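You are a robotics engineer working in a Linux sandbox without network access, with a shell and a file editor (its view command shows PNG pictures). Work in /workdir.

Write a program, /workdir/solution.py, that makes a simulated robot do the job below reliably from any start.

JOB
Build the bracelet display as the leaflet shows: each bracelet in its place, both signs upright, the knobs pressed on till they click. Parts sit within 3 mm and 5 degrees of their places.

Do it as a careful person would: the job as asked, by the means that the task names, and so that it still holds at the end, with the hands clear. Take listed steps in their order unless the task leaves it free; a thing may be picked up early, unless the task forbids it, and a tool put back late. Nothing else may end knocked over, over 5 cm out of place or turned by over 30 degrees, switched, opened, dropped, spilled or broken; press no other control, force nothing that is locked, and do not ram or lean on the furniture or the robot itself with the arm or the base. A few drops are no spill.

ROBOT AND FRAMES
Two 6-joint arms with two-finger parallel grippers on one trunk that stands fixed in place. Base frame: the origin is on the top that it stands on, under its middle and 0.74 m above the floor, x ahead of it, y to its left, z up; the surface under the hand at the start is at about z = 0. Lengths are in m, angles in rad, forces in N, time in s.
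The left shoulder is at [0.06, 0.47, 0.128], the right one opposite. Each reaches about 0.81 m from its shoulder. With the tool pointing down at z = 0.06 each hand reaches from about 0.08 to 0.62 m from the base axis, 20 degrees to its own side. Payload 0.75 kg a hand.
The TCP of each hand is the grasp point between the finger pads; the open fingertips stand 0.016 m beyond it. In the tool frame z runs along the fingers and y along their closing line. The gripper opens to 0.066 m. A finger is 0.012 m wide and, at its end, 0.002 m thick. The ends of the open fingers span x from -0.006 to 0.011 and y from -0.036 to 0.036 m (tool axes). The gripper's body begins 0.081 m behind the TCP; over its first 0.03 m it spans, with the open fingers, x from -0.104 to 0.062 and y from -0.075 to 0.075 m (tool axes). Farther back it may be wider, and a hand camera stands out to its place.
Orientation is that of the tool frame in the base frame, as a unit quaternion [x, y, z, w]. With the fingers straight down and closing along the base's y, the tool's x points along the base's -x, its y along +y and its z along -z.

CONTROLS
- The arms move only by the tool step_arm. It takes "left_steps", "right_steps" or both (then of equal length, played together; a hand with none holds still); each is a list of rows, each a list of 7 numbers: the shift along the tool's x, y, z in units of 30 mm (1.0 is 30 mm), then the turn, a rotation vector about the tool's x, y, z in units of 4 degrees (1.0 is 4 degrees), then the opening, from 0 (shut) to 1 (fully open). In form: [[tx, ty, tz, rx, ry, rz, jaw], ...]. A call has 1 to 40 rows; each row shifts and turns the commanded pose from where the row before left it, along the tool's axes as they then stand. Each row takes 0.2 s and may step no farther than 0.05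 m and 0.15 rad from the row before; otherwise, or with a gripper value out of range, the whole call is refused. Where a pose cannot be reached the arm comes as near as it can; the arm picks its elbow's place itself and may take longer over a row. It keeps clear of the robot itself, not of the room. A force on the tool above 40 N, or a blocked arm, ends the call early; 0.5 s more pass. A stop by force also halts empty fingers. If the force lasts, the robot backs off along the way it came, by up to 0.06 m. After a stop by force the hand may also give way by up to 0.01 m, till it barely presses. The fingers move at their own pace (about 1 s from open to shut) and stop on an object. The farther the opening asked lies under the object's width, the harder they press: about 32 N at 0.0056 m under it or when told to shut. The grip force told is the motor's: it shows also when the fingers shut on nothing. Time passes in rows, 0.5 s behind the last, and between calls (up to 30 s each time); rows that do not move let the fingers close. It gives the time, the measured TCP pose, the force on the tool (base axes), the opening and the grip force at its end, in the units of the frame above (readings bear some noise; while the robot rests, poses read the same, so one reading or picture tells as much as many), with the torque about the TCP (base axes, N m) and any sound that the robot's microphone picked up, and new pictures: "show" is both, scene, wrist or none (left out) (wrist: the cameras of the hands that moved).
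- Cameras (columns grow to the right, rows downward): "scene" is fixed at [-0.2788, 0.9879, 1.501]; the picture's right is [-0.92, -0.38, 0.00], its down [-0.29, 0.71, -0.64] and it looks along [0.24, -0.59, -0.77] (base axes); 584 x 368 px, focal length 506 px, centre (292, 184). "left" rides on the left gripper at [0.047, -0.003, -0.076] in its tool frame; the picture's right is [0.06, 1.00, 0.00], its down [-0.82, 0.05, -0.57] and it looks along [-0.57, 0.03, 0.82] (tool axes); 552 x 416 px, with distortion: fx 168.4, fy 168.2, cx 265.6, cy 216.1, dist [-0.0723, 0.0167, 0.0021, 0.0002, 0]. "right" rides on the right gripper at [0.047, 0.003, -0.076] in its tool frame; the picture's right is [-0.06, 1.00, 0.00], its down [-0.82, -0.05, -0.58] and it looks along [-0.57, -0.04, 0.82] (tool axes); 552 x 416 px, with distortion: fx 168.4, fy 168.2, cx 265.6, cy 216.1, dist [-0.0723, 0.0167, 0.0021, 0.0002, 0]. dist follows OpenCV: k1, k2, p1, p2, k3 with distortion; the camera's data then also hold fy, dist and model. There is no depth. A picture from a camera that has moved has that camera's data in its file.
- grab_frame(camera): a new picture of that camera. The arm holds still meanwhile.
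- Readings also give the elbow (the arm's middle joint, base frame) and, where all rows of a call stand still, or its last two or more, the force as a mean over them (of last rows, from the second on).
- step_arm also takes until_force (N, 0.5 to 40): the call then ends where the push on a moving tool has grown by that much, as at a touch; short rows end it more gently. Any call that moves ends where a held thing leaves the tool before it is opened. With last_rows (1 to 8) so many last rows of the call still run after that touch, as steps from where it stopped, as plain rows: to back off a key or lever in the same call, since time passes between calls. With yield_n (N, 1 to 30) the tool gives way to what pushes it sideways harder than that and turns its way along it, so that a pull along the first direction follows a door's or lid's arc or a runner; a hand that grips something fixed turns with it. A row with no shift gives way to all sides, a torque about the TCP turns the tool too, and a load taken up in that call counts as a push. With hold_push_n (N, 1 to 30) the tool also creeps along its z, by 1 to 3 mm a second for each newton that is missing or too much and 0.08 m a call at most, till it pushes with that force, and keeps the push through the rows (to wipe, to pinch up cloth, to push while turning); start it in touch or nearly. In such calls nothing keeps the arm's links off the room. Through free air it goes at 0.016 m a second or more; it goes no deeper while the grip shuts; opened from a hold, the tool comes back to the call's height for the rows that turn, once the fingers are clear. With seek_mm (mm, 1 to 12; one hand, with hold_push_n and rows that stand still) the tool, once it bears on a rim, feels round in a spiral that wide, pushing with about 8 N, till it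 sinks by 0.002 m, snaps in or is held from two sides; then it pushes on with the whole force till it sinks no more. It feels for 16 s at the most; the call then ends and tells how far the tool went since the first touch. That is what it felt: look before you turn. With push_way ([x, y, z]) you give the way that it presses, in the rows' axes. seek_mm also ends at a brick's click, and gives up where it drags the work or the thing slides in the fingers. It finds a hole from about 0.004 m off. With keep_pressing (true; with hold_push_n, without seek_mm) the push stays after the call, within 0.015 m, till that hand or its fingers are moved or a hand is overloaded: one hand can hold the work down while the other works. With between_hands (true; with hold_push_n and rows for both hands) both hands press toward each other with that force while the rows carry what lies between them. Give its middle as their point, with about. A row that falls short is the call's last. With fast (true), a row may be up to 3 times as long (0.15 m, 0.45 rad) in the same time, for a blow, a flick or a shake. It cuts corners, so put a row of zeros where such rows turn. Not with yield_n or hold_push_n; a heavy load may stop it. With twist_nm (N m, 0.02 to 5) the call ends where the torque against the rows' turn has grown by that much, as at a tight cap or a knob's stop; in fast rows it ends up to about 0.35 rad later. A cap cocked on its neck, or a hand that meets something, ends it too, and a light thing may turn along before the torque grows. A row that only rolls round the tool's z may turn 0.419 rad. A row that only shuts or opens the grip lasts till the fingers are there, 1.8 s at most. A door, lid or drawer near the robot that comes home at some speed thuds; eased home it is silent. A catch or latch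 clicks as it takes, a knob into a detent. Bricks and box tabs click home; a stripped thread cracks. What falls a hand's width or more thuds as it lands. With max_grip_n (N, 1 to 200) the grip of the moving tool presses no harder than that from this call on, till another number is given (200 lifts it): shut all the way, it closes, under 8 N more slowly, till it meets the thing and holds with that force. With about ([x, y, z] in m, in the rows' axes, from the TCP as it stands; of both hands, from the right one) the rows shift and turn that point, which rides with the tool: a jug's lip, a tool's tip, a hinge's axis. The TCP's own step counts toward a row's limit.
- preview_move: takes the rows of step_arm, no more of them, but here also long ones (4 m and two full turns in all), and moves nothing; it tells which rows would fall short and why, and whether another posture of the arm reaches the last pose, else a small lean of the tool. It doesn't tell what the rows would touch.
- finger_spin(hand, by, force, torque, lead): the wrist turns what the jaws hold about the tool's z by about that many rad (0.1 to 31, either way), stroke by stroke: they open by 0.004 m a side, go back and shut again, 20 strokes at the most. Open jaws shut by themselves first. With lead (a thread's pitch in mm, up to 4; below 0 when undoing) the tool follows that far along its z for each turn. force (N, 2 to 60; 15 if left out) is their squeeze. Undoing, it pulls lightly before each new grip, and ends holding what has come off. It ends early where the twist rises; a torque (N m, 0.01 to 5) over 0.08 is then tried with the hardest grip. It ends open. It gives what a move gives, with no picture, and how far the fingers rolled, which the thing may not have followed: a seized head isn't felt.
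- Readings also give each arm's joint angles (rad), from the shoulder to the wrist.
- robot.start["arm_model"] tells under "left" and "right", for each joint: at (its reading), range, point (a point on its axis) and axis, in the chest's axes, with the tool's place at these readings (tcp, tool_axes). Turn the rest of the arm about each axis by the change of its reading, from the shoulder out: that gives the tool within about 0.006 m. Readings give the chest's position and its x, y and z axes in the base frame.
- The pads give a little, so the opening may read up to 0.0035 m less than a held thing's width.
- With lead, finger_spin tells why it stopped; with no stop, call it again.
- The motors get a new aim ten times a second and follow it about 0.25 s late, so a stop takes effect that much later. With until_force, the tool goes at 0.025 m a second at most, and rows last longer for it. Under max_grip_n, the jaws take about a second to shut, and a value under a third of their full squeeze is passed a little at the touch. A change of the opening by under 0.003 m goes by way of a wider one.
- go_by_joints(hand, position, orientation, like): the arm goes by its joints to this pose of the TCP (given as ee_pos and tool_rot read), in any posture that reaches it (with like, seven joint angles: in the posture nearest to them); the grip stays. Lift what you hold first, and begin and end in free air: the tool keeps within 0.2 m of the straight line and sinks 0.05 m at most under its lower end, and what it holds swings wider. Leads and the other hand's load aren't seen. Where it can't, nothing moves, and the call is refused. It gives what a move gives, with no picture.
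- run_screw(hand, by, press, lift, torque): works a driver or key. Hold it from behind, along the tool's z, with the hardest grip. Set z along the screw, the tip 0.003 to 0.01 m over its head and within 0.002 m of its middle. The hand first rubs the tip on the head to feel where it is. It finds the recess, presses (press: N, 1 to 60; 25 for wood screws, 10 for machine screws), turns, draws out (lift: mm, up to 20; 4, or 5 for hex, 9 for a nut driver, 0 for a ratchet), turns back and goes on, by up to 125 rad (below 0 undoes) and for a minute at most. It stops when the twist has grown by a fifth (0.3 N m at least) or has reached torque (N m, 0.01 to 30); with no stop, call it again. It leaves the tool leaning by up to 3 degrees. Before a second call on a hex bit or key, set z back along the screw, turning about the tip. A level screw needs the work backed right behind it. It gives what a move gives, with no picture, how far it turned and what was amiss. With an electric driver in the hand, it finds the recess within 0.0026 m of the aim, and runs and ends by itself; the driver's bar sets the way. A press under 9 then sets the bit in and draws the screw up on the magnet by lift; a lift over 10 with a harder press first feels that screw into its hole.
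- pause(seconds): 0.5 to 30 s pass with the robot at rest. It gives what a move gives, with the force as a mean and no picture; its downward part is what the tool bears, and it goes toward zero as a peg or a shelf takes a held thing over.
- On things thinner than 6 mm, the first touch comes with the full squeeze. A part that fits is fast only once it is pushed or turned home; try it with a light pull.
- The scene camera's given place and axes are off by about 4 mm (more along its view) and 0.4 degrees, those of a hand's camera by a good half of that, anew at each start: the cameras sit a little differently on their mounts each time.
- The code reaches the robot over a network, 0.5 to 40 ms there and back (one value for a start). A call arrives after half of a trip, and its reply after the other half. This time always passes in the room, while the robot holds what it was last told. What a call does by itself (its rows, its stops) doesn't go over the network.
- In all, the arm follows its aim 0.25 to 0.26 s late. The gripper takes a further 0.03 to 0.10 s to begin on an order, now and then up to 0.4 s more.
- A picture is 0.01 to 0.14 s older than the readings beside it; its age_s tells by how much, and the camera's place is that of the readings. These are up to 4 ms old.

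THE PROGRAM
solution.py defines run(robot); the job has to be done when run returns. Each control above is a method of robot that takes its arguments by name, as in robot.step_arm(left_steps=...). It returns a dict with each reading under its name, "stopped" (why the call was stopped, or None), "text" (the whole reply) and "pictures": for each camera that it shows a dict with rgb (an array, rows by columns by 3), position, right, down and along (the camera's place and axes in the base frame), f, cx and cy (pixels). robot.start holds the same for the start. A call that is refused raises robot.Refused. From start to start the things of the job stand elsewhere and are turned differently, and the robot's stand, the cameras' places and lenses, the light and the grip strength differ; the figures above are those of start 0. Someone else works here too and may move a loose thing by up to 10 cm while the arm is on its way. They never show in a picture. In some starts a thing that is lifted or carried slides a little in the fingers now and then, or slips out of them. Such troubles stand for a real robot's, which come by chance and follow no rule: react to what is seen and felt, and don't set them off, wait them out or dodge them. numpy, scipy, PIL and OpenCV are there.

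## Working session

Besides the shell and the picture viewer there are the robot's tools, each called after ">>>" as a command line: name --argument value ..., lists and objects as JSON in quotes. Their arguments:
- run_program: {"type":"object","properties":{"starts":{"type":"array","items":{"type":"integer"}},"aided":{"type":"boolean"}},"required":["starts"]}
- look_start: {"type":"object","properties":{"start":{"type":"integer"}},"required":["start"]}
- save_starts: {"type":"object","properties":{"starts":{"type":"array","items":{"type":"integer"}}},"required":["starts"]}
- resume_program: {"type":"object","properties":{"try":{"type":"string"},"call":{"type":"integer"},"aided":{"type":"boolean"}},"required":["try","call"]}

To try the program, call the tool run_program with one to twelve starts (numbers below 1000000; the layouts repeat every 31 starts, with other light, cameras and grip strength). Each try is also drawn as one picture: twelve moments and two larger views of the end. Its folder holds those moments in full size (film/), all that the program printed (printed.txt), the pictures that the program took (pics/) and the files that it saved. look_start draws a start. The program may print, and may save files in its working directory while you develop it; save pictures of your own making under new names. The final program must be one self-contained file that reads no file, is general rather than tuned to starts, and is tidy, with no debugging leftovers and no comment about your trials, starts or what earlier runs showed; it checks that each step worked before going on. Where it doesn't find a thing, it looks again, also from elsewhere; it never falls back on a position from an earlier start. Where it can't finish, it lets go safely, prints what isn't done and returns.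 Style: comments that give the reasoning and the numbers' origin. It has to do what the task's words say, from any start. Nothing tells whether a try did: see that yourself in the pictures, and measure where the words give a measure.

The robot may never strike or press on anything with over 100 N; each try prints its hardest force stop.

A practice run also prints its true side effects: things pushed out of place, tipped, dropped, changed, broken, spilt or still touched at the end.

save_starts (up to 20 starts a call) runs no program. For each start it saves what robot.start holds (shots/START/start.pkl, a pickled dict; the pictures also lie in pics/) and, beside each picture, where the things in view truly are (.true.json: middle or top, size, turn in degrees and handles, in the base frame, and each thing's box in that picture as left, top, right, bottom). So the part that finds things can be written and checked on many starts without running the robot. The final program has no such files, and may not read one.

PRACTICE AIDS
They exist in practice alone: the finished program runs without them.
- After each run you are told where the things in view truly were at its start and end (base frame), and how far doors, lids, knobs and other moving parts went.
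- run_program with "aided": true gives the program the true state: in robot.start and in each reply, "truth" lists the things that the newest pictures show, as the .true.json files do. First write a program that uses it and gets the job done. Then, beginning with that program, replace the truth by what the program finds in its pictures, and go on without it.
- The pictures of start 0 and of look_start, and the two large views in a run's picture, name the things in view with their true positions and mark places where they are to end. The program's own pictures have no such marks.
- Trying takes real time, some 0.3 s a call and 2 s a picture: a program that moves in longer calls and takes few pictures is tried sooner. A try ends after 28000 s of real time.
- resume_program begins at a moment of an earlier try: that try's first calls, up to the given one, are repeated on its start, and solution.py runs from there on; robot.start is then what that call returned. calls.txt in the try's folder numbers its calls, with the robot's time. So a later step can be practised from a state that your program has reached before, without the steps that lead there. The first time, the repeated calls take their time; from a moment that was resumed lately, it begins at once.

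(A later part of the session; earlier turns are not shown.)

```bash
cd /workdir; ls; wc -l src/*.py
```

```text
build.py
dev
mk.sh
mont.py
pics
runs
shots
show.sh
solution.py
src
src_v1
src_v2
src_v3
start0
tmp
  131 src/10_core.py
  270 src/20_pictures.py
  101 src/22_ringfit.py
  309 src/25_parts.py
  199 src/30_arm.py
   92 src/40_calibration.py
  169 src/50_world.py
  158 src/60_eyes.py
  279 src/70_job.py
 1708 total
```

```bash
cd /workdir; cat src/70_job.py
```

```text
# ------------------------------------------------------------------ the job

class Job(Eyes):
    """Mounts one part after the other."""

    ATTEMPTS = 9

    def see_base(self, views):
        """Measure the base anew, with the rolls and the bar on it: it may have been shifted, and the calibration is a millimetre or
        two out in some postures. The last picture sets its pose; the cameras of the others are put right by it."""
        others = self.world.known(self.base)
        riders = [part for part in self.parts if part.mounted and isinstance(part, (Roll, Bar))]
        level = flat(*self.base.pose[:2, 3], heading(self.base.pose))
        fits = [(view, Fit(self.base, level, [view], [5 * MM, 5 * MM, 2 * MM, 0.005, 0.005, 0.02], 18, None, others, riders)) for view in views]
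        fits = [(view, fit.pose) for view, fit in fits if fit.support > 0.6 and fit.shown > 40]
        if fits:
            self.locate(self.base, fits[-1][1])
        for view, pose in fits:
            view.pose, view.covers = self.base.pose @ inverse(pose) @ view.pose, {}
        return bool(fits)

    def seated(self, part):
        return np.linalg.norm((self.base.pose @ part.place - part.pose)[:3, 3]) < 15 * MM

    def see_part(self, part, views, reach, spreads, enough=0.5):
        """Measure a part that isn't held. Tells how far it is from where it was thought to be (m, rad)."""
        pose, support = part.measure(views, part.pose, self.world.known(part), reach, spreads)
        if support < enough:
            part.lose()
            raise Interrupted("it isn't where it was")
        change, part.pose = difference(pose, part.pose), pose
        return np.linalg.norm(change[:3]), np.linalg.norm(change[3:])

    def see_held(self, move, lifted=True):
        """Check that the part is still in the fingers, and measure how it sits there."""
        arm, part = move.arm, move.arm.part
        if not self.holds(move):
            raise Interrupted("it isn't in the fingers")
        view = arm.look()
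        arm.held = part.measure_held(view, arm.held, self.world.known(part), lifted)
        part.pose = view.tool @ arm.held
        return view

    @staticmethod
    def holds(move):
        """The pads give by up to 3.5 mm; shut on nothing, the opening reads under 0.5 mm."""
        return move.arm.part is not None and abs(move.arm.opening - move.grip.width) < 5 * MM and move.arm.opening > 0.7 * MM

    def examine(self, part, move):
        """Measure the part from two sides. False if it lies otherwise than the move was planned for."""
        arm, grip, point, seated = move.arm, move.grip, part.pose[:3, 3], self.seated(part)
        hover = shift(z=part.rise(grip)) @ part.pose @ move.approach
        if isinstance(part, Sign):      # its height and tilt show only in its face
            facing = wrap(heading(part.pose) - self.bearing(arm, point) + np.array([0.5, -0.5]) * np.pi) / DEG
            poses = [self.vantage(arm, point + 0.02 * UP, sorted(facing, key=abs), 40, [0, 45, -45, 90, -90]), hover]
        elif not isinstance(part, Bracelet):
            sides = hover @ shift(0, np.array([-60, 60, -35, 35]) * MM, -30 * MM)
            costs = self.world.cost(arm, sides, grip.opening) + [0, 0, 1, 1]
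            poses = [sides[costs.argmin()] if costs.min() < np.inf else None, hover]
        elif seated:      # the roll hides its far half
            poses = [self.vantage(arm, point, side, 20, [side, side + 45, side - 45], 0.14) for side in (70, -70)]
        else:             # its knot shows best from straight above
            poses = [self.vantage(arm, point, 0, 0, [0, 45, -45, 90, -90]), hover]
        views = [view for pose in poses for view in self.look_from(arm, pose)] or self.look_from(arm, hover)
        if not views:
            raise Interrupted("no clear view of it")
        if seated:
            self.see_base(views)
        shifted, turned = self.see_part(part, views, 6 * MM if seated else 12 * MM, [SNUG, LOOSE] if seated else part.spreads)
        part.mounted = seated and part.in_place(self.base.pose)
        return shifted < 15 * MM and turned < 12 * DEG

    def take(self, part, move):
        """Go down round the part, and shut the fingers on it."""
        arm, grip, pose = move.arm, move.grip, part.pose
        rise = part.rise(grip)
        self.travel(arm, shift(z=rise) @ pose @ move.approach)
        arm.settle(shift(z=rise - 18 * MM) @ pose @ move.approach)
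        # A last look tells whether things have stayed put; the grasp goes by the better measure from two sides.
        if pose[2, 3] > 15 * MM:
            pose = inverse(self.base.pose) @ pose
            self.see_base([arm.look()])
            pose = self.base.pose @ pose
        elif self.see_part(part, [arm.look()], 8 * MM, [SNUG], 0.3)[0] > 4 * MM:
            raise Interrupted("it has been moved")
        part.pose = part.taken_from = pose
        for stop in (move.approach, move.grasp) if grip.back else (move.grasp,):
            arm.follow(arm.line(pose @ stop, 6 * MM))
            if (arm.tool() - pose @ stop)[2, 3] > 5 * MM or np.linalg.norm(arm.settle(pose @ stop)) > 5 * MM:
                raise Interrupted("the fingers are held up")
        held = inverse(arm.tool()) @ pose
        held[1, 3] -= apply(held @ move.grasp, TIP)[1]      # the fingers centre it
        arm.grip(0)
        arm.part, arm.held = part, held
        self.see_held(move, lifted=False)

    def lower(self, arm, goal, height, step=5 * MM):
        """Take the held part to this height over the goal."""
        arm.follow(arm.line(shift(z=height) @ goal @ inverse(arm.held), step))

    def steady(self, arm, goal, height):
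        arm.settle(shift(z=height) @ goal @ inverse(arm.held), arm.held[:3, 3], 0.7 * MM)

    @staticmethod
    def height(arm, goal):
        return (arm.tool() @ arm.held - goal)[2, 3]

    def feel_down(self, arm, goal, home):
        """Lower the part to this height 5 mm at a time, so that it never presses hard, however it has slid in the fingers.
        Where it stays behind, feel for the way in, in widening circles."""
        while (height := self.height(arm, goal)) > home:
            for radius in np.array([0, 1.2, 2, 3, 4]) * MM:
                angles = np.arange(1, 11 if radius else 2) * np.pi / 5
                circle = goal @ shift(radius * np.cos(angles), radius * np.sin(angles), height - 5 * MM)
                arm.follow(arm.solve(circle @ inverse(arm.held))[0])
                if self.height(arm, goal) < max(height - 2 * MM, home):
                    break
            else:
                return False
        return True

    def insert(self, move):
        """Lower the held part into its place; False if it doesn't go home."""
        arm, part, goal = move.arm, move.arm.part, self.base.pose @ move.goal
        self.steady(arm, goal, part.depth + 4 * MM)
        if isinstance(part, Bracelet):
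            self.lower(arm, goal, 12 * MM, 6 * MM)
            return self.height(arm, goal) < 20 * MM and self.centre(move)
        if isinstance(part, Knob):
            self.feel_down(arm, goal, 4 * MM)
            return self.click(arm, goal)
        if not self.feel_down(arm, goal, 6.5 * MM):      # 2 mm under the last edge at which any part may catch
            return False
        self.lower(arm, goal, 0)
        return True

    def centre(self, move):
        """Bring a bracelet round its roll to just over its place; if it touched, it would drag the one below along."""
        self.see_base([self.see_held(move)])
        self.steady(move.arm, self.base.pose @ move.goal, 2.5 * MM)
        return True

    @staticmethod
    def click(arm, goal):
        """Press the knob harder and harder until it is heard to snap on; that takes about 10 N."""
        for force in (0, 4, 8, 12, 16, 20):
            arm.press(goal @ inverse(arm.held), force)
            if any("snap" in sound or "click" in sound for sound in arm.heard):
                arm.part.mounted = True
                arm.press(arm.tool(), 0)
                return True
        return False

    def release(self, move, goal):
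        """Let go of the part, which is now at the goal, and rise clear of it."""
        arm, part = move.arm, move.arm.part
        tool = arm.tool()
        arm.part, part.pose = None, goal
        arm.grip(move.grip.opening)
        back = tool @ inverse(move.grasp) @ move.approach
        if move.grip.back:
            arm.follow(arm.line(shift(z=5 * MM) @ back, 6 * MM))
        arm.follow(arm.line(shift(z=part.rise(move.grip)) @ back, 10 * MM))

    def set_down(self, move, goal):
        """Put the held part down on the table, or back where it was."""
        arm = move.arm
        clear = 20 * MM + (goal[2, 3] > 5 * MM) * arm.part.depth
        self.travel(arm, shift(z=clear) @ goal @ inverse(arm.held))
        self.see_held(move)
        self.steady(arm, goal, clear - 10 * MM)
        self.lower(arm, goal, 0)
        self.release(move, goal)

    def deliver(self, move):
        """Carry the held part to its place and fit it, with the base and the part in one picture."""
        arm, part = move.arm, move.arm.part
        searched = False
        for _ in range(4):
            self.travel(arm, shift(z=part.depth + 20 * MM) @ self.base.pose @ move.goal @ inverse(arm.held))
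            if self.see_base([self.see_held(move)]) or searched:
                arm.heard.clear()
                if self.insert(move):
                    return self.release(move, self.base.pose @ move.goal)
                self.lower(arm, self.base.pose @ move.goal, part.depth + 20 * MM)
                if isinstance(part, Knob):      # it may have tilted in the fingers, which its round outline wouldn't show
                    break
            else:
                self.base.last_seen = self.base.pose[:3, 3]
                searched = self.look_around(self.base, arm, 0.22)
        raise Interrupted("it doesn't go into its place")

    def carry(self, part, move):
        arm = move.arm
        off = difference(part.pose, self.base.pose @ part.place)
        if move.final and isinstance(part, Bracelet) and self.seated(part) and np.linalg.norm(off[3:]) < 20 * DEG:      # only to be set right
            self.lower(arm, part.pose, 8 * MM)
            self.centre(move)
            return self.release(move, self.base.pose @ move.goal)
        self.lower(arm, part.pose, part.rise(move.grip), 8 * MM)
        self.see_held(move)
        if move.fitted:
            self.deliver(move)
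        else:
            self.set_down(move, move.goal)

    def recover(self, move):
        """After trouble: put back what is still held, and get the hand clear."""
        arm, part = move.arm, move.arm.part
        for _ in range(3):
            try:
                if self.holds(move):
                    arm.rise(30 * MM)
                    self.set_down(move, part.taken_from)
                elif arm.part is not None:
                    arm.part, part.pose = None, arm.tool() @ arm.held
                    place = self.base.pose @ part.place
                    if np.linalg.norm((part.pose - place)[:2, 3]) < 15 * MM:      # it may have dropped into its place
                        part.pose = place
                    else:
                        part.lose()
                arm.grip(max(move.grip.opening, arm.opening))
                return arm.rise(max(0.14 - apply(arm.tool(), TIP)[2], 30 * MM))
            except Interrupted as trouble:
                print(f"  and then: {trouble}")

    def mount(self, part):
        """Go on until the part is seen in its place; after any trouble, begin again from how things lie then."""
        for _ in range(self.ATTEMPTS):
            if part.pose is None and not self.look_for(self.holder if isinstance(part, Sign) else part):
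                raise Interrupted(f"the {part.name} is not to be found")
            move = plan(self.world, part, self.base.pose)
            if move.cost == np.inf:
                print(f"{part.name}: no grasp is in reach and clear")
                part.lose()
                continue
            try:
                self.clear_way(move.arm)
                move.arm.grip(move.grip.opening)
                if self.examine(part, move) and not part.mounted:
                    self.take(part, move)
                    self.carry(part, move)
                    if move.final and not part.mounted:
                        part.times_fitted += 1
                        self.examine(part, move)
            except Interrupted as trouble:
                print(f"{part.name}: {trouble}")
                if part.pose is not None:
                    part.failed.append(((move.arm, move.grip), move.index))
                self.recover(move)
            if part.mounted:
                return
        raise Interrupted(f"the {part.name} won't go into its place")

    def share_out(self):
        """Of two parts that are alike, the one farther left goes to the place farther left."""
        for a, b in itertools.combinations(self.parts, 2):
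            if a.name == b.name and a.pose is not None and b.pose is not None:
                if (a.pose[1, 3] > b.pose[1, 3]) != ((self.base.pose @ a.place)[1, 3] > (self.base.pose @ b.place)[1, 3]):
                    a.pose, b.pose = b.pose, a.pose


def run(robot):
    job = Job(robot)
    try:
        job.begin()
        job.share_out()
        for part in job.parts:
            job.mount(part)
    except Interrupted as trouble:
        print(f"Giving up: {trouble}.")
    try:
        job.clear_way()
    except Interrupted as trouble:
        print(f"The hands could not be parked: {trouble}.")
    missing = [part.name for part in job.parts if not part.mounted]
    print("Not done: " + ", ".join(missing) if missing else "The display is built.")
```

```bash
cd /workdir; cat src/10_core.py src/20_pictures.py
```

```text
import itertools

import cv2
import numpy as np
from scipy.optimize import least_squares
from scipy.spatial import cKDTree
from scipy.spatial.transform import Rotation

cv2.setNumThreads(1)
MM = 0.001
DEG = np.pi / 180
UP = np.array([0.0, 0.0, 1.0])


# ------------------------------------------------------------------ poses (4 x 4 matrices)

def unit(v):
    return v / np.maximum(np.linalg.norm(v, axis=-1, keepdims=True), 1e-12)


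def wrap(angle):
    return (angle + np.pi) % (2 * np.pi) - np.pi


def turn(axis, angle):
    """Pose(s) turned about x, y or z (axis 0, 1, 2)."""
    angle = np.asarray(angle, float)
    pose = np.zeros(angle.shape + (4, 4))
    i, j = (axis + 1) % 3, (axis + 2) % 3
    pose[..., axis, axis] = pose[..., 3, 3] = 1
    pose[..., i, i] = pose[..., j, j] = np.cos(angle)
    pose[..., j, i] = np.sin(angle)
    pose[..., i, j] = -np.sin(angle)
    return pose


def shift(x=0.0, y=0.0, z=0.0):
    pose = np.tile(np.eye(4), np.broadcast(x, y, z).shape + (1, 1))
    pose[..., 0, 3], pose[..., 1, 3], pose[..., 2, 3] = x, y, z
    return pose


def inverse(pose):
    return np.linalg.inv(pose)


def apply(pose, points):
    """Points moved by a pose; of several poses, each moves all the points."""
    place = pose[..., :3, 3]
    return points @ np.swapaxes(pose[..., :3, :3], -1, -2) + (place[..., None, :] if np.ndim(points) > 1 and pose.ndim > 2 else place)


def nudged(pose, step):
    """The pose shifted by step[:3] and turned about its own origin by step[3:], in outer axes."""
    out = shift(*np.moveaxis(pose[..., :3, 3] + step[..., :3], -1, 0))
    out[..., :3, :3] = Rotation.from_rotvec(step[..., 3:]).as_matrix() @ pose[..., :3, :3]
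    return out


def difference(a, b):
    """The step with which nudged(b, step) is a."""
    turned = Rotation.from_matrix(a[..., :3, :3] @ np.swapaxes(b[..., :3, :3], -1, -2))
    return np.concatenate([a[..., :3, 3] - b[..., :3, 3], turned.as_rotvec()], -1)


def heading(pose):
    return np.arctan2(pose[..., 1, 0], pose[..., 0, 0])


def tilt(pose):
    return np.arccos(np.clip(pose[..., 2, 2], -1, 1))


def flat(x, y, yaw=0.0, z=0.0):
    return shift(x, y, z) @ turn(2, yaw)


def hand_pose(position, yaw=0.0, lean=0.0, roll=0.0):
    """Fingers down; with a lean they point ahead, towards the yaw, with the camera behind them."""
    return shift(*position) @ turn(2, yaw) @ turn(1, np.pi - lean) @ turn(0, roll)


# ------------------------------------------------------------------ shapes (lists of convex pieces)

def box(x, y, z):
    return np.array([(a, b, c) for a in x for b in y for c in z]) * MM


def lathe(profile, sides=32):
    """A convex body of revolution from (radius, height) pairs in mm."""
    a = np.arange(sides) * 2 * np.pi / sides
    return np.vstack([np.c_[r * np.cos(a), r * np.sin(a), np.full(sides, z)] for r, z in profile]) * MM


def hoop(profile, count=20):
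    """A ring with this convex section, cut into convex segments."""
    rim = lathe(profile, count).reshape(len(profile), count, 3)
    return [np.vstack([rim[:, k - 1], rim[:, k]]) for k in range(count)]


def rounded_box(x, y, z, radius):
    ball = unit(np.array([(a, b, c) for a in (0, 1, 2) for b in (0, 1, 2) for c in (0, 1, 2)][1:], float))
    signs = box((-1, 1), (-1, 1), (-1, 1)) / MM
    return np.vstack([corner + (ball - 1) * sign * radius * MM for corner, sign in zip(box(x, y, z), signs)])


# One finger in tool axes (mm), y counted outwards from its tip; triangulated from hand-camera pictures.
FINGER = [np.array(p) * MM for p in (
    [(-1, 0, 16), (8.5, 0, 16), (9.3, 3, 14), (-1, 3, 14), (20, 6, -38), (20, 26, -38), (-26, 7, -50), (-26, 27, -50)],
    [(x, y, z) for y in (7, 28) for x, z in ((20, -38), (28, -48), (25, -59), (20, -81), (-19, -81), (-22, -59), (-26, -50))])]
# Straight edges of a finger's outline: two ends (mm), and the way to the background.
FINGER_EDGES = [((-1.9, 0.15, 12.5), (-23.6, 6.3, -46.0), (-1, 0, 0)), ((7.5, 0, 16.2), (0, -0.2, 15.6), (0, 0, 1)),
                ((9.3, 2.9, 13.4), (16.05, 17.6, -20.3), (1, 0, 0)), ((-18.4, 7.75, -60.4), (-18.45, 7.75, -66.4), (-1, 0, 0)),
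                ((16.95, 7.5, -55.2), (5.95, 7.5, -55.2), (0, 0, 1))]
# Balls (x, y, z, radius) round a finger; and round the rail, the housing on the far side, the camera and the wrist,
# which are the task's figures, split up as the pictures show them.
FINGER_BALLS = np.array([(3.7, 1.5, 12, 4), (3, 4, 3, 6.5), (-4, 7, -9, 7.5), (7, 8, -8, 7.5), (-7, 10, -22, 10), (9, 12, -21, 10),
                         (-11, 14, -38, 13), (11, 16, -35, 13), (-14, 17, -54, 16), (17, 17, -51, 16), (0, 17, -70, 21)]) * MM
PALM_BALLS = np.array([(x, y, -98, 20) for x in (-12, 12) for y in (-58, -29, 0, 29, 58)] + [(48, 0, -88, 19), (45, 0, -115, 22)]
                      + [(x, 0, z, 32) for x in (-95, -62) for z in (-110, -130)] + [(0, 0, z, 42) for z in (-130, -165, -200)]) * MM
TIP = np.array([3.7, 0, 16]) * MM      # middle of the fingertips
FULL_OPENING = 66 * MM


def fingers(opening):
    return [(piece + [0, opening / 2, 0]) * [1, side, 1] for side in (-1, 1) for piece in FINGER]


def moved(pose, balls):
    centres = apply(pose, balls[:, :3])
    return np.concatenate([centres, np.broadcast_to(balls[:, 3:], centres.shape[:-1] + (1,))], -1)


# ------------------------------------------------------------------ pictures

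WORK_AREA = np.array([[-0.08, -0.60], [0.68, 0.40]])      # the part of the table that the hands can reach


def grid(low, high, cell):
    """Points (rows: y, columns: x) that cover a rectangle of the table."""
    x, y = np.meshgrid(np.arange(low[0], high[0], cell), np.arange(low[1], high[1], cell))
    return np.stack([x, y, 0 * x], -1)


def sample(image, pixels, way=cv2.INTER_LINEAR):
    pixels = pixels.astype(np.float32)
    return cv2.remap(image, pixels[..., 0], pixels[..., 1], way, borderMode=cv2.BORDER_REPLICATE)


class Paint:
    """Ranges of brightness, redness and yellowness (see View.colour); several ranges are alternatives."""

    SOFTNESS = np.float32([0.2, 0.05, 0.06])

    def __init__(self, *ranges, rough=False, fringe=0.2):
        """fringe: by so many pixels its edges may all seem to lie inside or outside of the true ones."""
        self.ranges, self.rough, self.fringe = np.float32(ranges), rough, fringe

    def match(self, colour):
        best = 0
        for low, high in self.ranges.transpose(0, 2, 1):
            beyond = (colour - np.clip(colour, low, high)) / self.SOFTNESS
            best = np.maximum(best, np.exp(-0.5 * (beyond ** 2).sum(-1)))
        return best

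    def map(self, view):
        """How well each pixel matches. Braided cord is rough: its brightness varies by 4 % or more, the table's by 1 %."""
        colour = view.colour(view.rgb)
        if not self.rough:
            return self.match(colour)
        smooth = cv2.GaussianBlur(colour, (0, 0), 1.5)
        roughness = cv2.GaussianBlur(np.abs(colour - smooth)[..., 0], (0, 0), 1.2)
        return self.match(smooth) * np.clip(roughness / 0.02 - 0.75, 0, 1)


class View:
    """A hand camera's picture, with its lens and its camera's pose (x right, y down, z along the view)."""

    TONES = np.float32([[1 / 3, 1, 0.5], [1 / 3, -1, 0.5], [1 / 3, 0, -1]])      # brightness, redness and yellowness from RGB

    def __init__(self, picture, arm):
        self.rgb = np.asarray(picture["rgb"])
        self.focal = np.array([picture["f"], picture["fy"]])
        self.centre = np.array([picture["cx"], picture["cy"]])
        self.dist = np.array(picture["dist"], float)
        self.arm, self.joints, self.opening = arm, arm.joints.copy(), arm.opening
        self.update()
        # Most of the work area is bare table: its colour, out of the shadows, tells exposure and colour cast.
        pixels = self.project(grid(*WORK_AREA, 0.015).reshape(-1, 3))
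        seen = self.read(self.rgb, pixels[self.shows(pixels)]).astype(np.float32)
        seen = seen[np.argsort(seen.sum(1))][len(seen) // 2:len(seen) * 9 // 10]
        self.white = np.median(seen, axis=0) if len(seen) else np.float32([200, 200, 200])

    def update(self):
        """Take the camera's pose from the arm's calibration, and mask the fingers."""
        self.tool = self.arm.tool(self.joints)
        self.pose = self.tool @ self.arm.mount
        self.hidden = 255 * cv2.dilate(self.mask(fingers(self.opening), self.tool), np.ones((5, 5), np.uint8))
        self.hidden[-30:] = 255      # the palm may show along the lower border
        self.covers = {}
        return self

    def colour(self, rgb):
        """Brightness, redness and yellowness: logarithms of the ratios to the table, whose colour is thus (0, 0, 0)."""
        logs = np.log(np.maximum(rgb, 0) / self.white + np.float32(0.05)) - np.float32(0.05)
        return logs @ self.TONES

    def project(self, points):
        p = (points - self.pose[:3, 3]) @ self.pose[:3, :3]
        # Points far outside the picture, or behind the camera, are held at three focal lengths.
        z = np.maximum(p[..., 2], np.hypot(p[..., 0], p[..., 1]) / 3 + 1e-9)
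        x, y = p[..., 0] / z, p[..., 1] / z
        r2 = x * x + y * y
        k1, k2, p1, p2, k3 = self.dist
        a = 1 + r2 * (k1 + r2 * (k2 + r2 * k3))
        return np.stack([x * a + 2 * p1 * x * y + p2 * (r2 + 2 * x * x),
                         y * a + 2 * p2 * x * y + p1 * (r2 + 2 * y * y)], -1) * self.focal + self.centre

    def read(self, image, pixels):
        height, width = self.rgb.shape[:2]
        at = np.clip(np.rint(pixels).astype(int), 0, [width - 1, height - 1])
        return image[at[..., 1], at[..., 0]]

    def shows(self, pixels, hidden=None, heights=0.0):
        """Whether what lies at these pixels, at these heights, is in sight (see covered)."""
        height, width = self.rgb.shape[:2]
        inside = ((pixels >= 3) & (pixels <= [width - 4, height - 4])).all(-1)
        return inside & (self.read(self.hidden if hidden is None else hidden, pixels) <= np.clip(heights / MM + 1.5, 0, 254))

    def rims(self, pieces, pose, spacing):
        """For each piece, points round its silhouette, so many pixels apart, and the rim's direction there."""
        eye = apply(inverse(pose), self.pose[:3, 3])
        for piece in pieces:
            rays = unit(piece - eye)
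            x, y, z = ahead = unit(rays.sum(0))
            across = np.array([[-z, 0, x], [x * y, -x * x - z * z, y * z]])
            plane = np.float32(rays @ across.T / np.maximum(rays @ ahead, 1e-3)[:, None])
            corners = cv2.convexHull(plane, returnPoints=False)[:, 0]
            if cv2.contourArea(plane[corners], oriented=True) < 0:
                corners = corners[::-1]
            corners = np.append(corners, corners[0])
            arc = np.cumsum(np.append(0, np.linalg.norm(np.diff(rays[corners], axis=0), axis=1) + 1e-9))
            count = max(8, int(arc[-1] * self.focal[0] / spacing))
            at = (np.arange(count) + 0.5) * arc[-1] / count
            edge = np.searchsorted(arc, at) - 1
            along = np.diff(piece[corners], axis=0)[edge]
            points = piece[corners[edge]] + along * ((at - arc[edge]) / np.diff(arc)[edge])[:, None]
            yield apply(pose, points), unit(along) @ pose[:3, :3].T

    def polygons(self, rims):
        """The rims in the picture, in eighths of a pixel; of those behind the camera, nothing."""
        points = np.vstack(rims)
        ends = np.cumsum([len(rim) for rim in rims])[:-1]
        ahead = (points - self.pose[:3, 3]) @ self.pose[:3, 2] > 0
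        pixels = np.rint(self.project(points) * 8).astype(np.int32)
        return [polygon for polygon, shown in zip(np.split(pixels, ends), np.split(ahead, ends)) if shown.any()]

    def filled(self, polygons, values=itertools.repeat(1)):
        mask = np.zeros(self.rgb.shape[:2], np.uint8)
        for polygon, value in zip(polygons, values):
            cv2.fillPoly(mask, [polygon], value, shift=3)
        return mask

    def mask(self, pieces, pose):
        return self.filled(self.polygons([points for points, _ in self.rims(pieces, pose, 1.5)]))

    def covered(self, others):
        """For each pixel, below what height (mm) the fingers or these things may hide what is there: the camera looks down."""
        for thing in others:
            if self.covers.get(thing, [None])[0] is not thing.pose:
                tops = [int(min(apply(thing.pose, piece)[:, 2].max() / MM, 255)) for piece in thing.hull()]
                rims = [points for points, _ in self.rims(thing.hull(), thing.pose, 2)]
                self.covers[thing] = thing.pose, [(polygon, top) for rim, top in zip(rims, tops) for polygon in self.polygons([rim])]
        covers = sorted((cover for thing in others for cover in self.covers[thing][1]), key=lambda cover: cover[1])
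        heights = self.filled([polygon for polygon, _ in covers], [top for _, top in covers])
        return np.maximum(self.hidden, cv2.dilate(heights, np.ones((5, 5), np.uint8)))

    def normals(self, points, along):
        pixels = self.project(points)
        return pixels, unit(self.project(points + 1e-4 * along) - pixels)[:, ::-1] * [1, -1]

    def outline(self, pieces, pose, hidden):
        """Points 3 pixels apart on the outline of all pieces together: in space, in the picture, and the outward normals."""
        rims, along = zip(*self.rims(pieces, pose, 1))
        points = np.vstack(rims)[::3]
        pixels, normals = self.normals(points, np.vstack(along)[::3])
        keep = self.shows(pixels, hidden, points[:, 2])
        if len(pieces) > 1:
            keep &= self.read(self.filled(self.polygons(rims)), pixels + 1.8 * normals) == 0
        return points[keep], pixels[keep], normals[keep]

    def edges(self, pixels, normals, reach, paint):
        """Along each normal, the best edge within the reach (pixels) with the paint on its inner side; and how good it is, 0 to 1.

        Next to a thing its shadow may be as dark as it is. But a shadow has no hue and fades slowly; so hue counts threefold, and
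        of the change over 2 pixels (the blur's width), only what it has beyond the change before and behind.
        """
        steps = np.arange(-reach - 3, reach + 3.1, 0.5)
        values = sample(self.rgb.astype(np.float32), pixels[:, None] + steps[:, None] * normals[:, None], cv2.INTER_CUBIC)
        tones = values / self.white @ (self.TONES * np.float32([1, 3, 3]))
        change = tones[:, 4:] - tones[:, :-4]
        slope = np.linalg.norm(change[:, 3:-3], axis=2)
        peak = (slope[:, 1:-1] >= slope[:, 2:]) & (slope[:, 1:-1] > slope[:, :-2])
        contrast = np.linalg.norm(change[:, 4:-4] - (change[:, :-8] + change[:, 8:]) / 2, axis=2) / (tones[:, 6:-6, 0] + 0.2)
        match = paint.match(self.colour(values))
        merit = peak * contrast / (contrast + 0.1) * (0.15 + 0.85 * match[:, 2:-10]) * (1 - 0.6 * match[:, 10:-2])
        steps = steps[6:-6]
        best = np.argmax(merit * (1 - 0.4 * np.abs(steps) / reach), axis=1)
        rows = np.arange(len(pixels))
        before, at, after = (slope[rows, best + k] for k in range(3))
        offset = steps[best] + np.clip(0.25 * (before - after) / np.minimum(before - 2 * at + after, -1e-6), -0.5, 0.5)
        return pixels + offset[:, None] * normals, merit[rows, best]


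class Fit:
    """Moves a thing until its outline lies on the edges in the pictures.

    spread: how far it may shift along and turn about the axes of frame (standard deviations). reach: how far off it may be at
    first, in pixels. others: things that may hide it. riders: those of them that stand on it, and whose outlines count too.
    """

    def __init__(self, thing, pose, views, spread, reach, frame=None, others=(), riders=()):
        self.first, self.frame = pose, shift(*pose[:3, 3]) if frame is None else frame
        self.faces = [(view, view.covered([other for other in others if other is not owner]), [apply(place, piece) for piece in pieces], paint)
                      for owner, place in [(thing, np.eye(4))] + [(rider, rider.place) for rider in riders]
                      for pieces, paint in owner.faces for view in views]
        self.step, self.prior = np.zeros(7), np.diag(np.array([*spread, thing.paint.fringe]) ** -2)
        self.pose, self.information, self.shown, self.support = pose, self.prior, 0, 0.0
        while reach > 3:
            self.improve(int(reach))
            reach *= 0.6
        self.improve(3)
        self.improve(2)

    def at(self, step):
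        return self.frame @ nudged(np.eye(4), step) @ inverse(self.frame) @ self.first

    def improve(self, reach):
        rows = []
        around = [self.at(self.step[:6] + 1e-5 * e) @ inverse(self.pose) for e in np.eye(6)]
        for view, hidden, pieces, paint in self.faces:
            points, pixels, normals = view.outline(pieces, self.pose, hidden)
            if len(points):
                found, merit = view.edges(pixels + self.step[6] * normals, normals, reach, paint)
                slopes = ((view.project(apply(np.array(around), points)) - pixels) * normals).sum(-1).T / 1e-5
                rows.append(np.c_[slopes, np.ones(len(points)), ((found - pixels) * normals).sum(1) - self.step[6],
                                  merit * view.shows(found, hidden, points[:, 2])])
        if not rows:
            return
        rows = np.vstack(rows)
        slopes, gaps, trust = rows[:, :7], rows[:, 7], np.clip(rows[:, 8] / 0.4, 0, 1) ** 2
        change = np.zeros(7)
        for scale in np.geomspace(reach / 2, max(0.4, reach / 6), 8):      # far points count less and less
            weights = trust / (1 + ((gaps - slopes @ change) / scale) ** 2) / (1.2 * scale) ** 2
            self.information = slopes.T @ (weights[:, None] * slopes) + self.prior
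            change = np.linalg.solve(self.information, slopes.T @ (weights * gaps) - self.prior @ self.step)
        self.step = self.step + change
        self.pose = self.at(self.step[:6])
        self.shown = len(rows)
        self.support = np.mean((np.abs(gaps - slopes @ change) < 1) * np.sqrt(trust))      # the share of the outline that is borne out

    def doubt(self):
        """The covariance of the pose."""
        return np.linalg.inv(self.information)[:6, :6]


def search(views, paint, stencils, yaws, low, high, others=(), count=3):
    """The best places on the table for a pattern of paint, as (score, pose) pairs.

    stencils: (height, inside, outside); the last two tell of x and y (mm) whether the paint should be there, or should not.
    """
    margin, cell = (0.15, 5 * MM) if len(yaws) > 1 else (0.051, 3 * MM)      # the small things are the round ones
    points = grid(np.subtract(low, margin), np.add(high, margin), cell)
    matches = [paint.map(view) for view in views]
    hidden = [view.covered(others) for view in views]
    layers = []
    for height, _, _ in stencils:
        total, weight = np.zeros((2, *points.shape[:2]), np.float32)
        for view, match, covered in zip(views, matches, hidden):
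            pixels = view.project(points + height * MM * UP)
            nearness = view.shows(pixels, covered, height * MM) * np.linalg.norm(points - view.pose[:3, 3], axis=-1) ** -6
            total += sample(match, pixels) * nearness
            weight += nearness
        layers.append((total / (weight + 1e-6), np.float32(weight > 0)))
    half = int(margin / cell)
    around = grid([-half, -half], [half + 1, half + 1], 1) * cell / MM
    scores = np.zeros((len(yaws), *points.shape[:2]), np.float32)
    for score, yaw in zip(scores, yaws):
        x, y, _ = np.moveaxis(apply(turn(2, -yaw), around), -1, 0)
        for (_, inside, outside), (layer, seen) in zip(stencils, layers):
            for sign, kernel in ((1, np.float32(inside(x, y))), (-1, np.float32(outside(x, y)))):
                if kernel.any():      # what is out of sight counts for nothing, but two thirds in sight are enough
                    shown = np.maximum(cv2.filter2D(seen, -1, kernel), 0.65 * kernel.sum())
                    score += sign * cv2.filter2D(layer, -1, kernel) / shown / len(stencils)
    best = np.where(((points[..., :2] >= low) & (points[..., :2] <= high)).all(-1), scores.max(0), -1)
    places = []
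    for _ in range(count):
        at = np.unravel_index(best.argmax(), best.shape)
        places.append((float(best[at]), flat(*points[at][:2], yaws[scores[:, at[0], at[1]].argmax()])))
        best[np.linalg.norm(points - points[at], axis=-1) < 0.02] = -1
    return places
```

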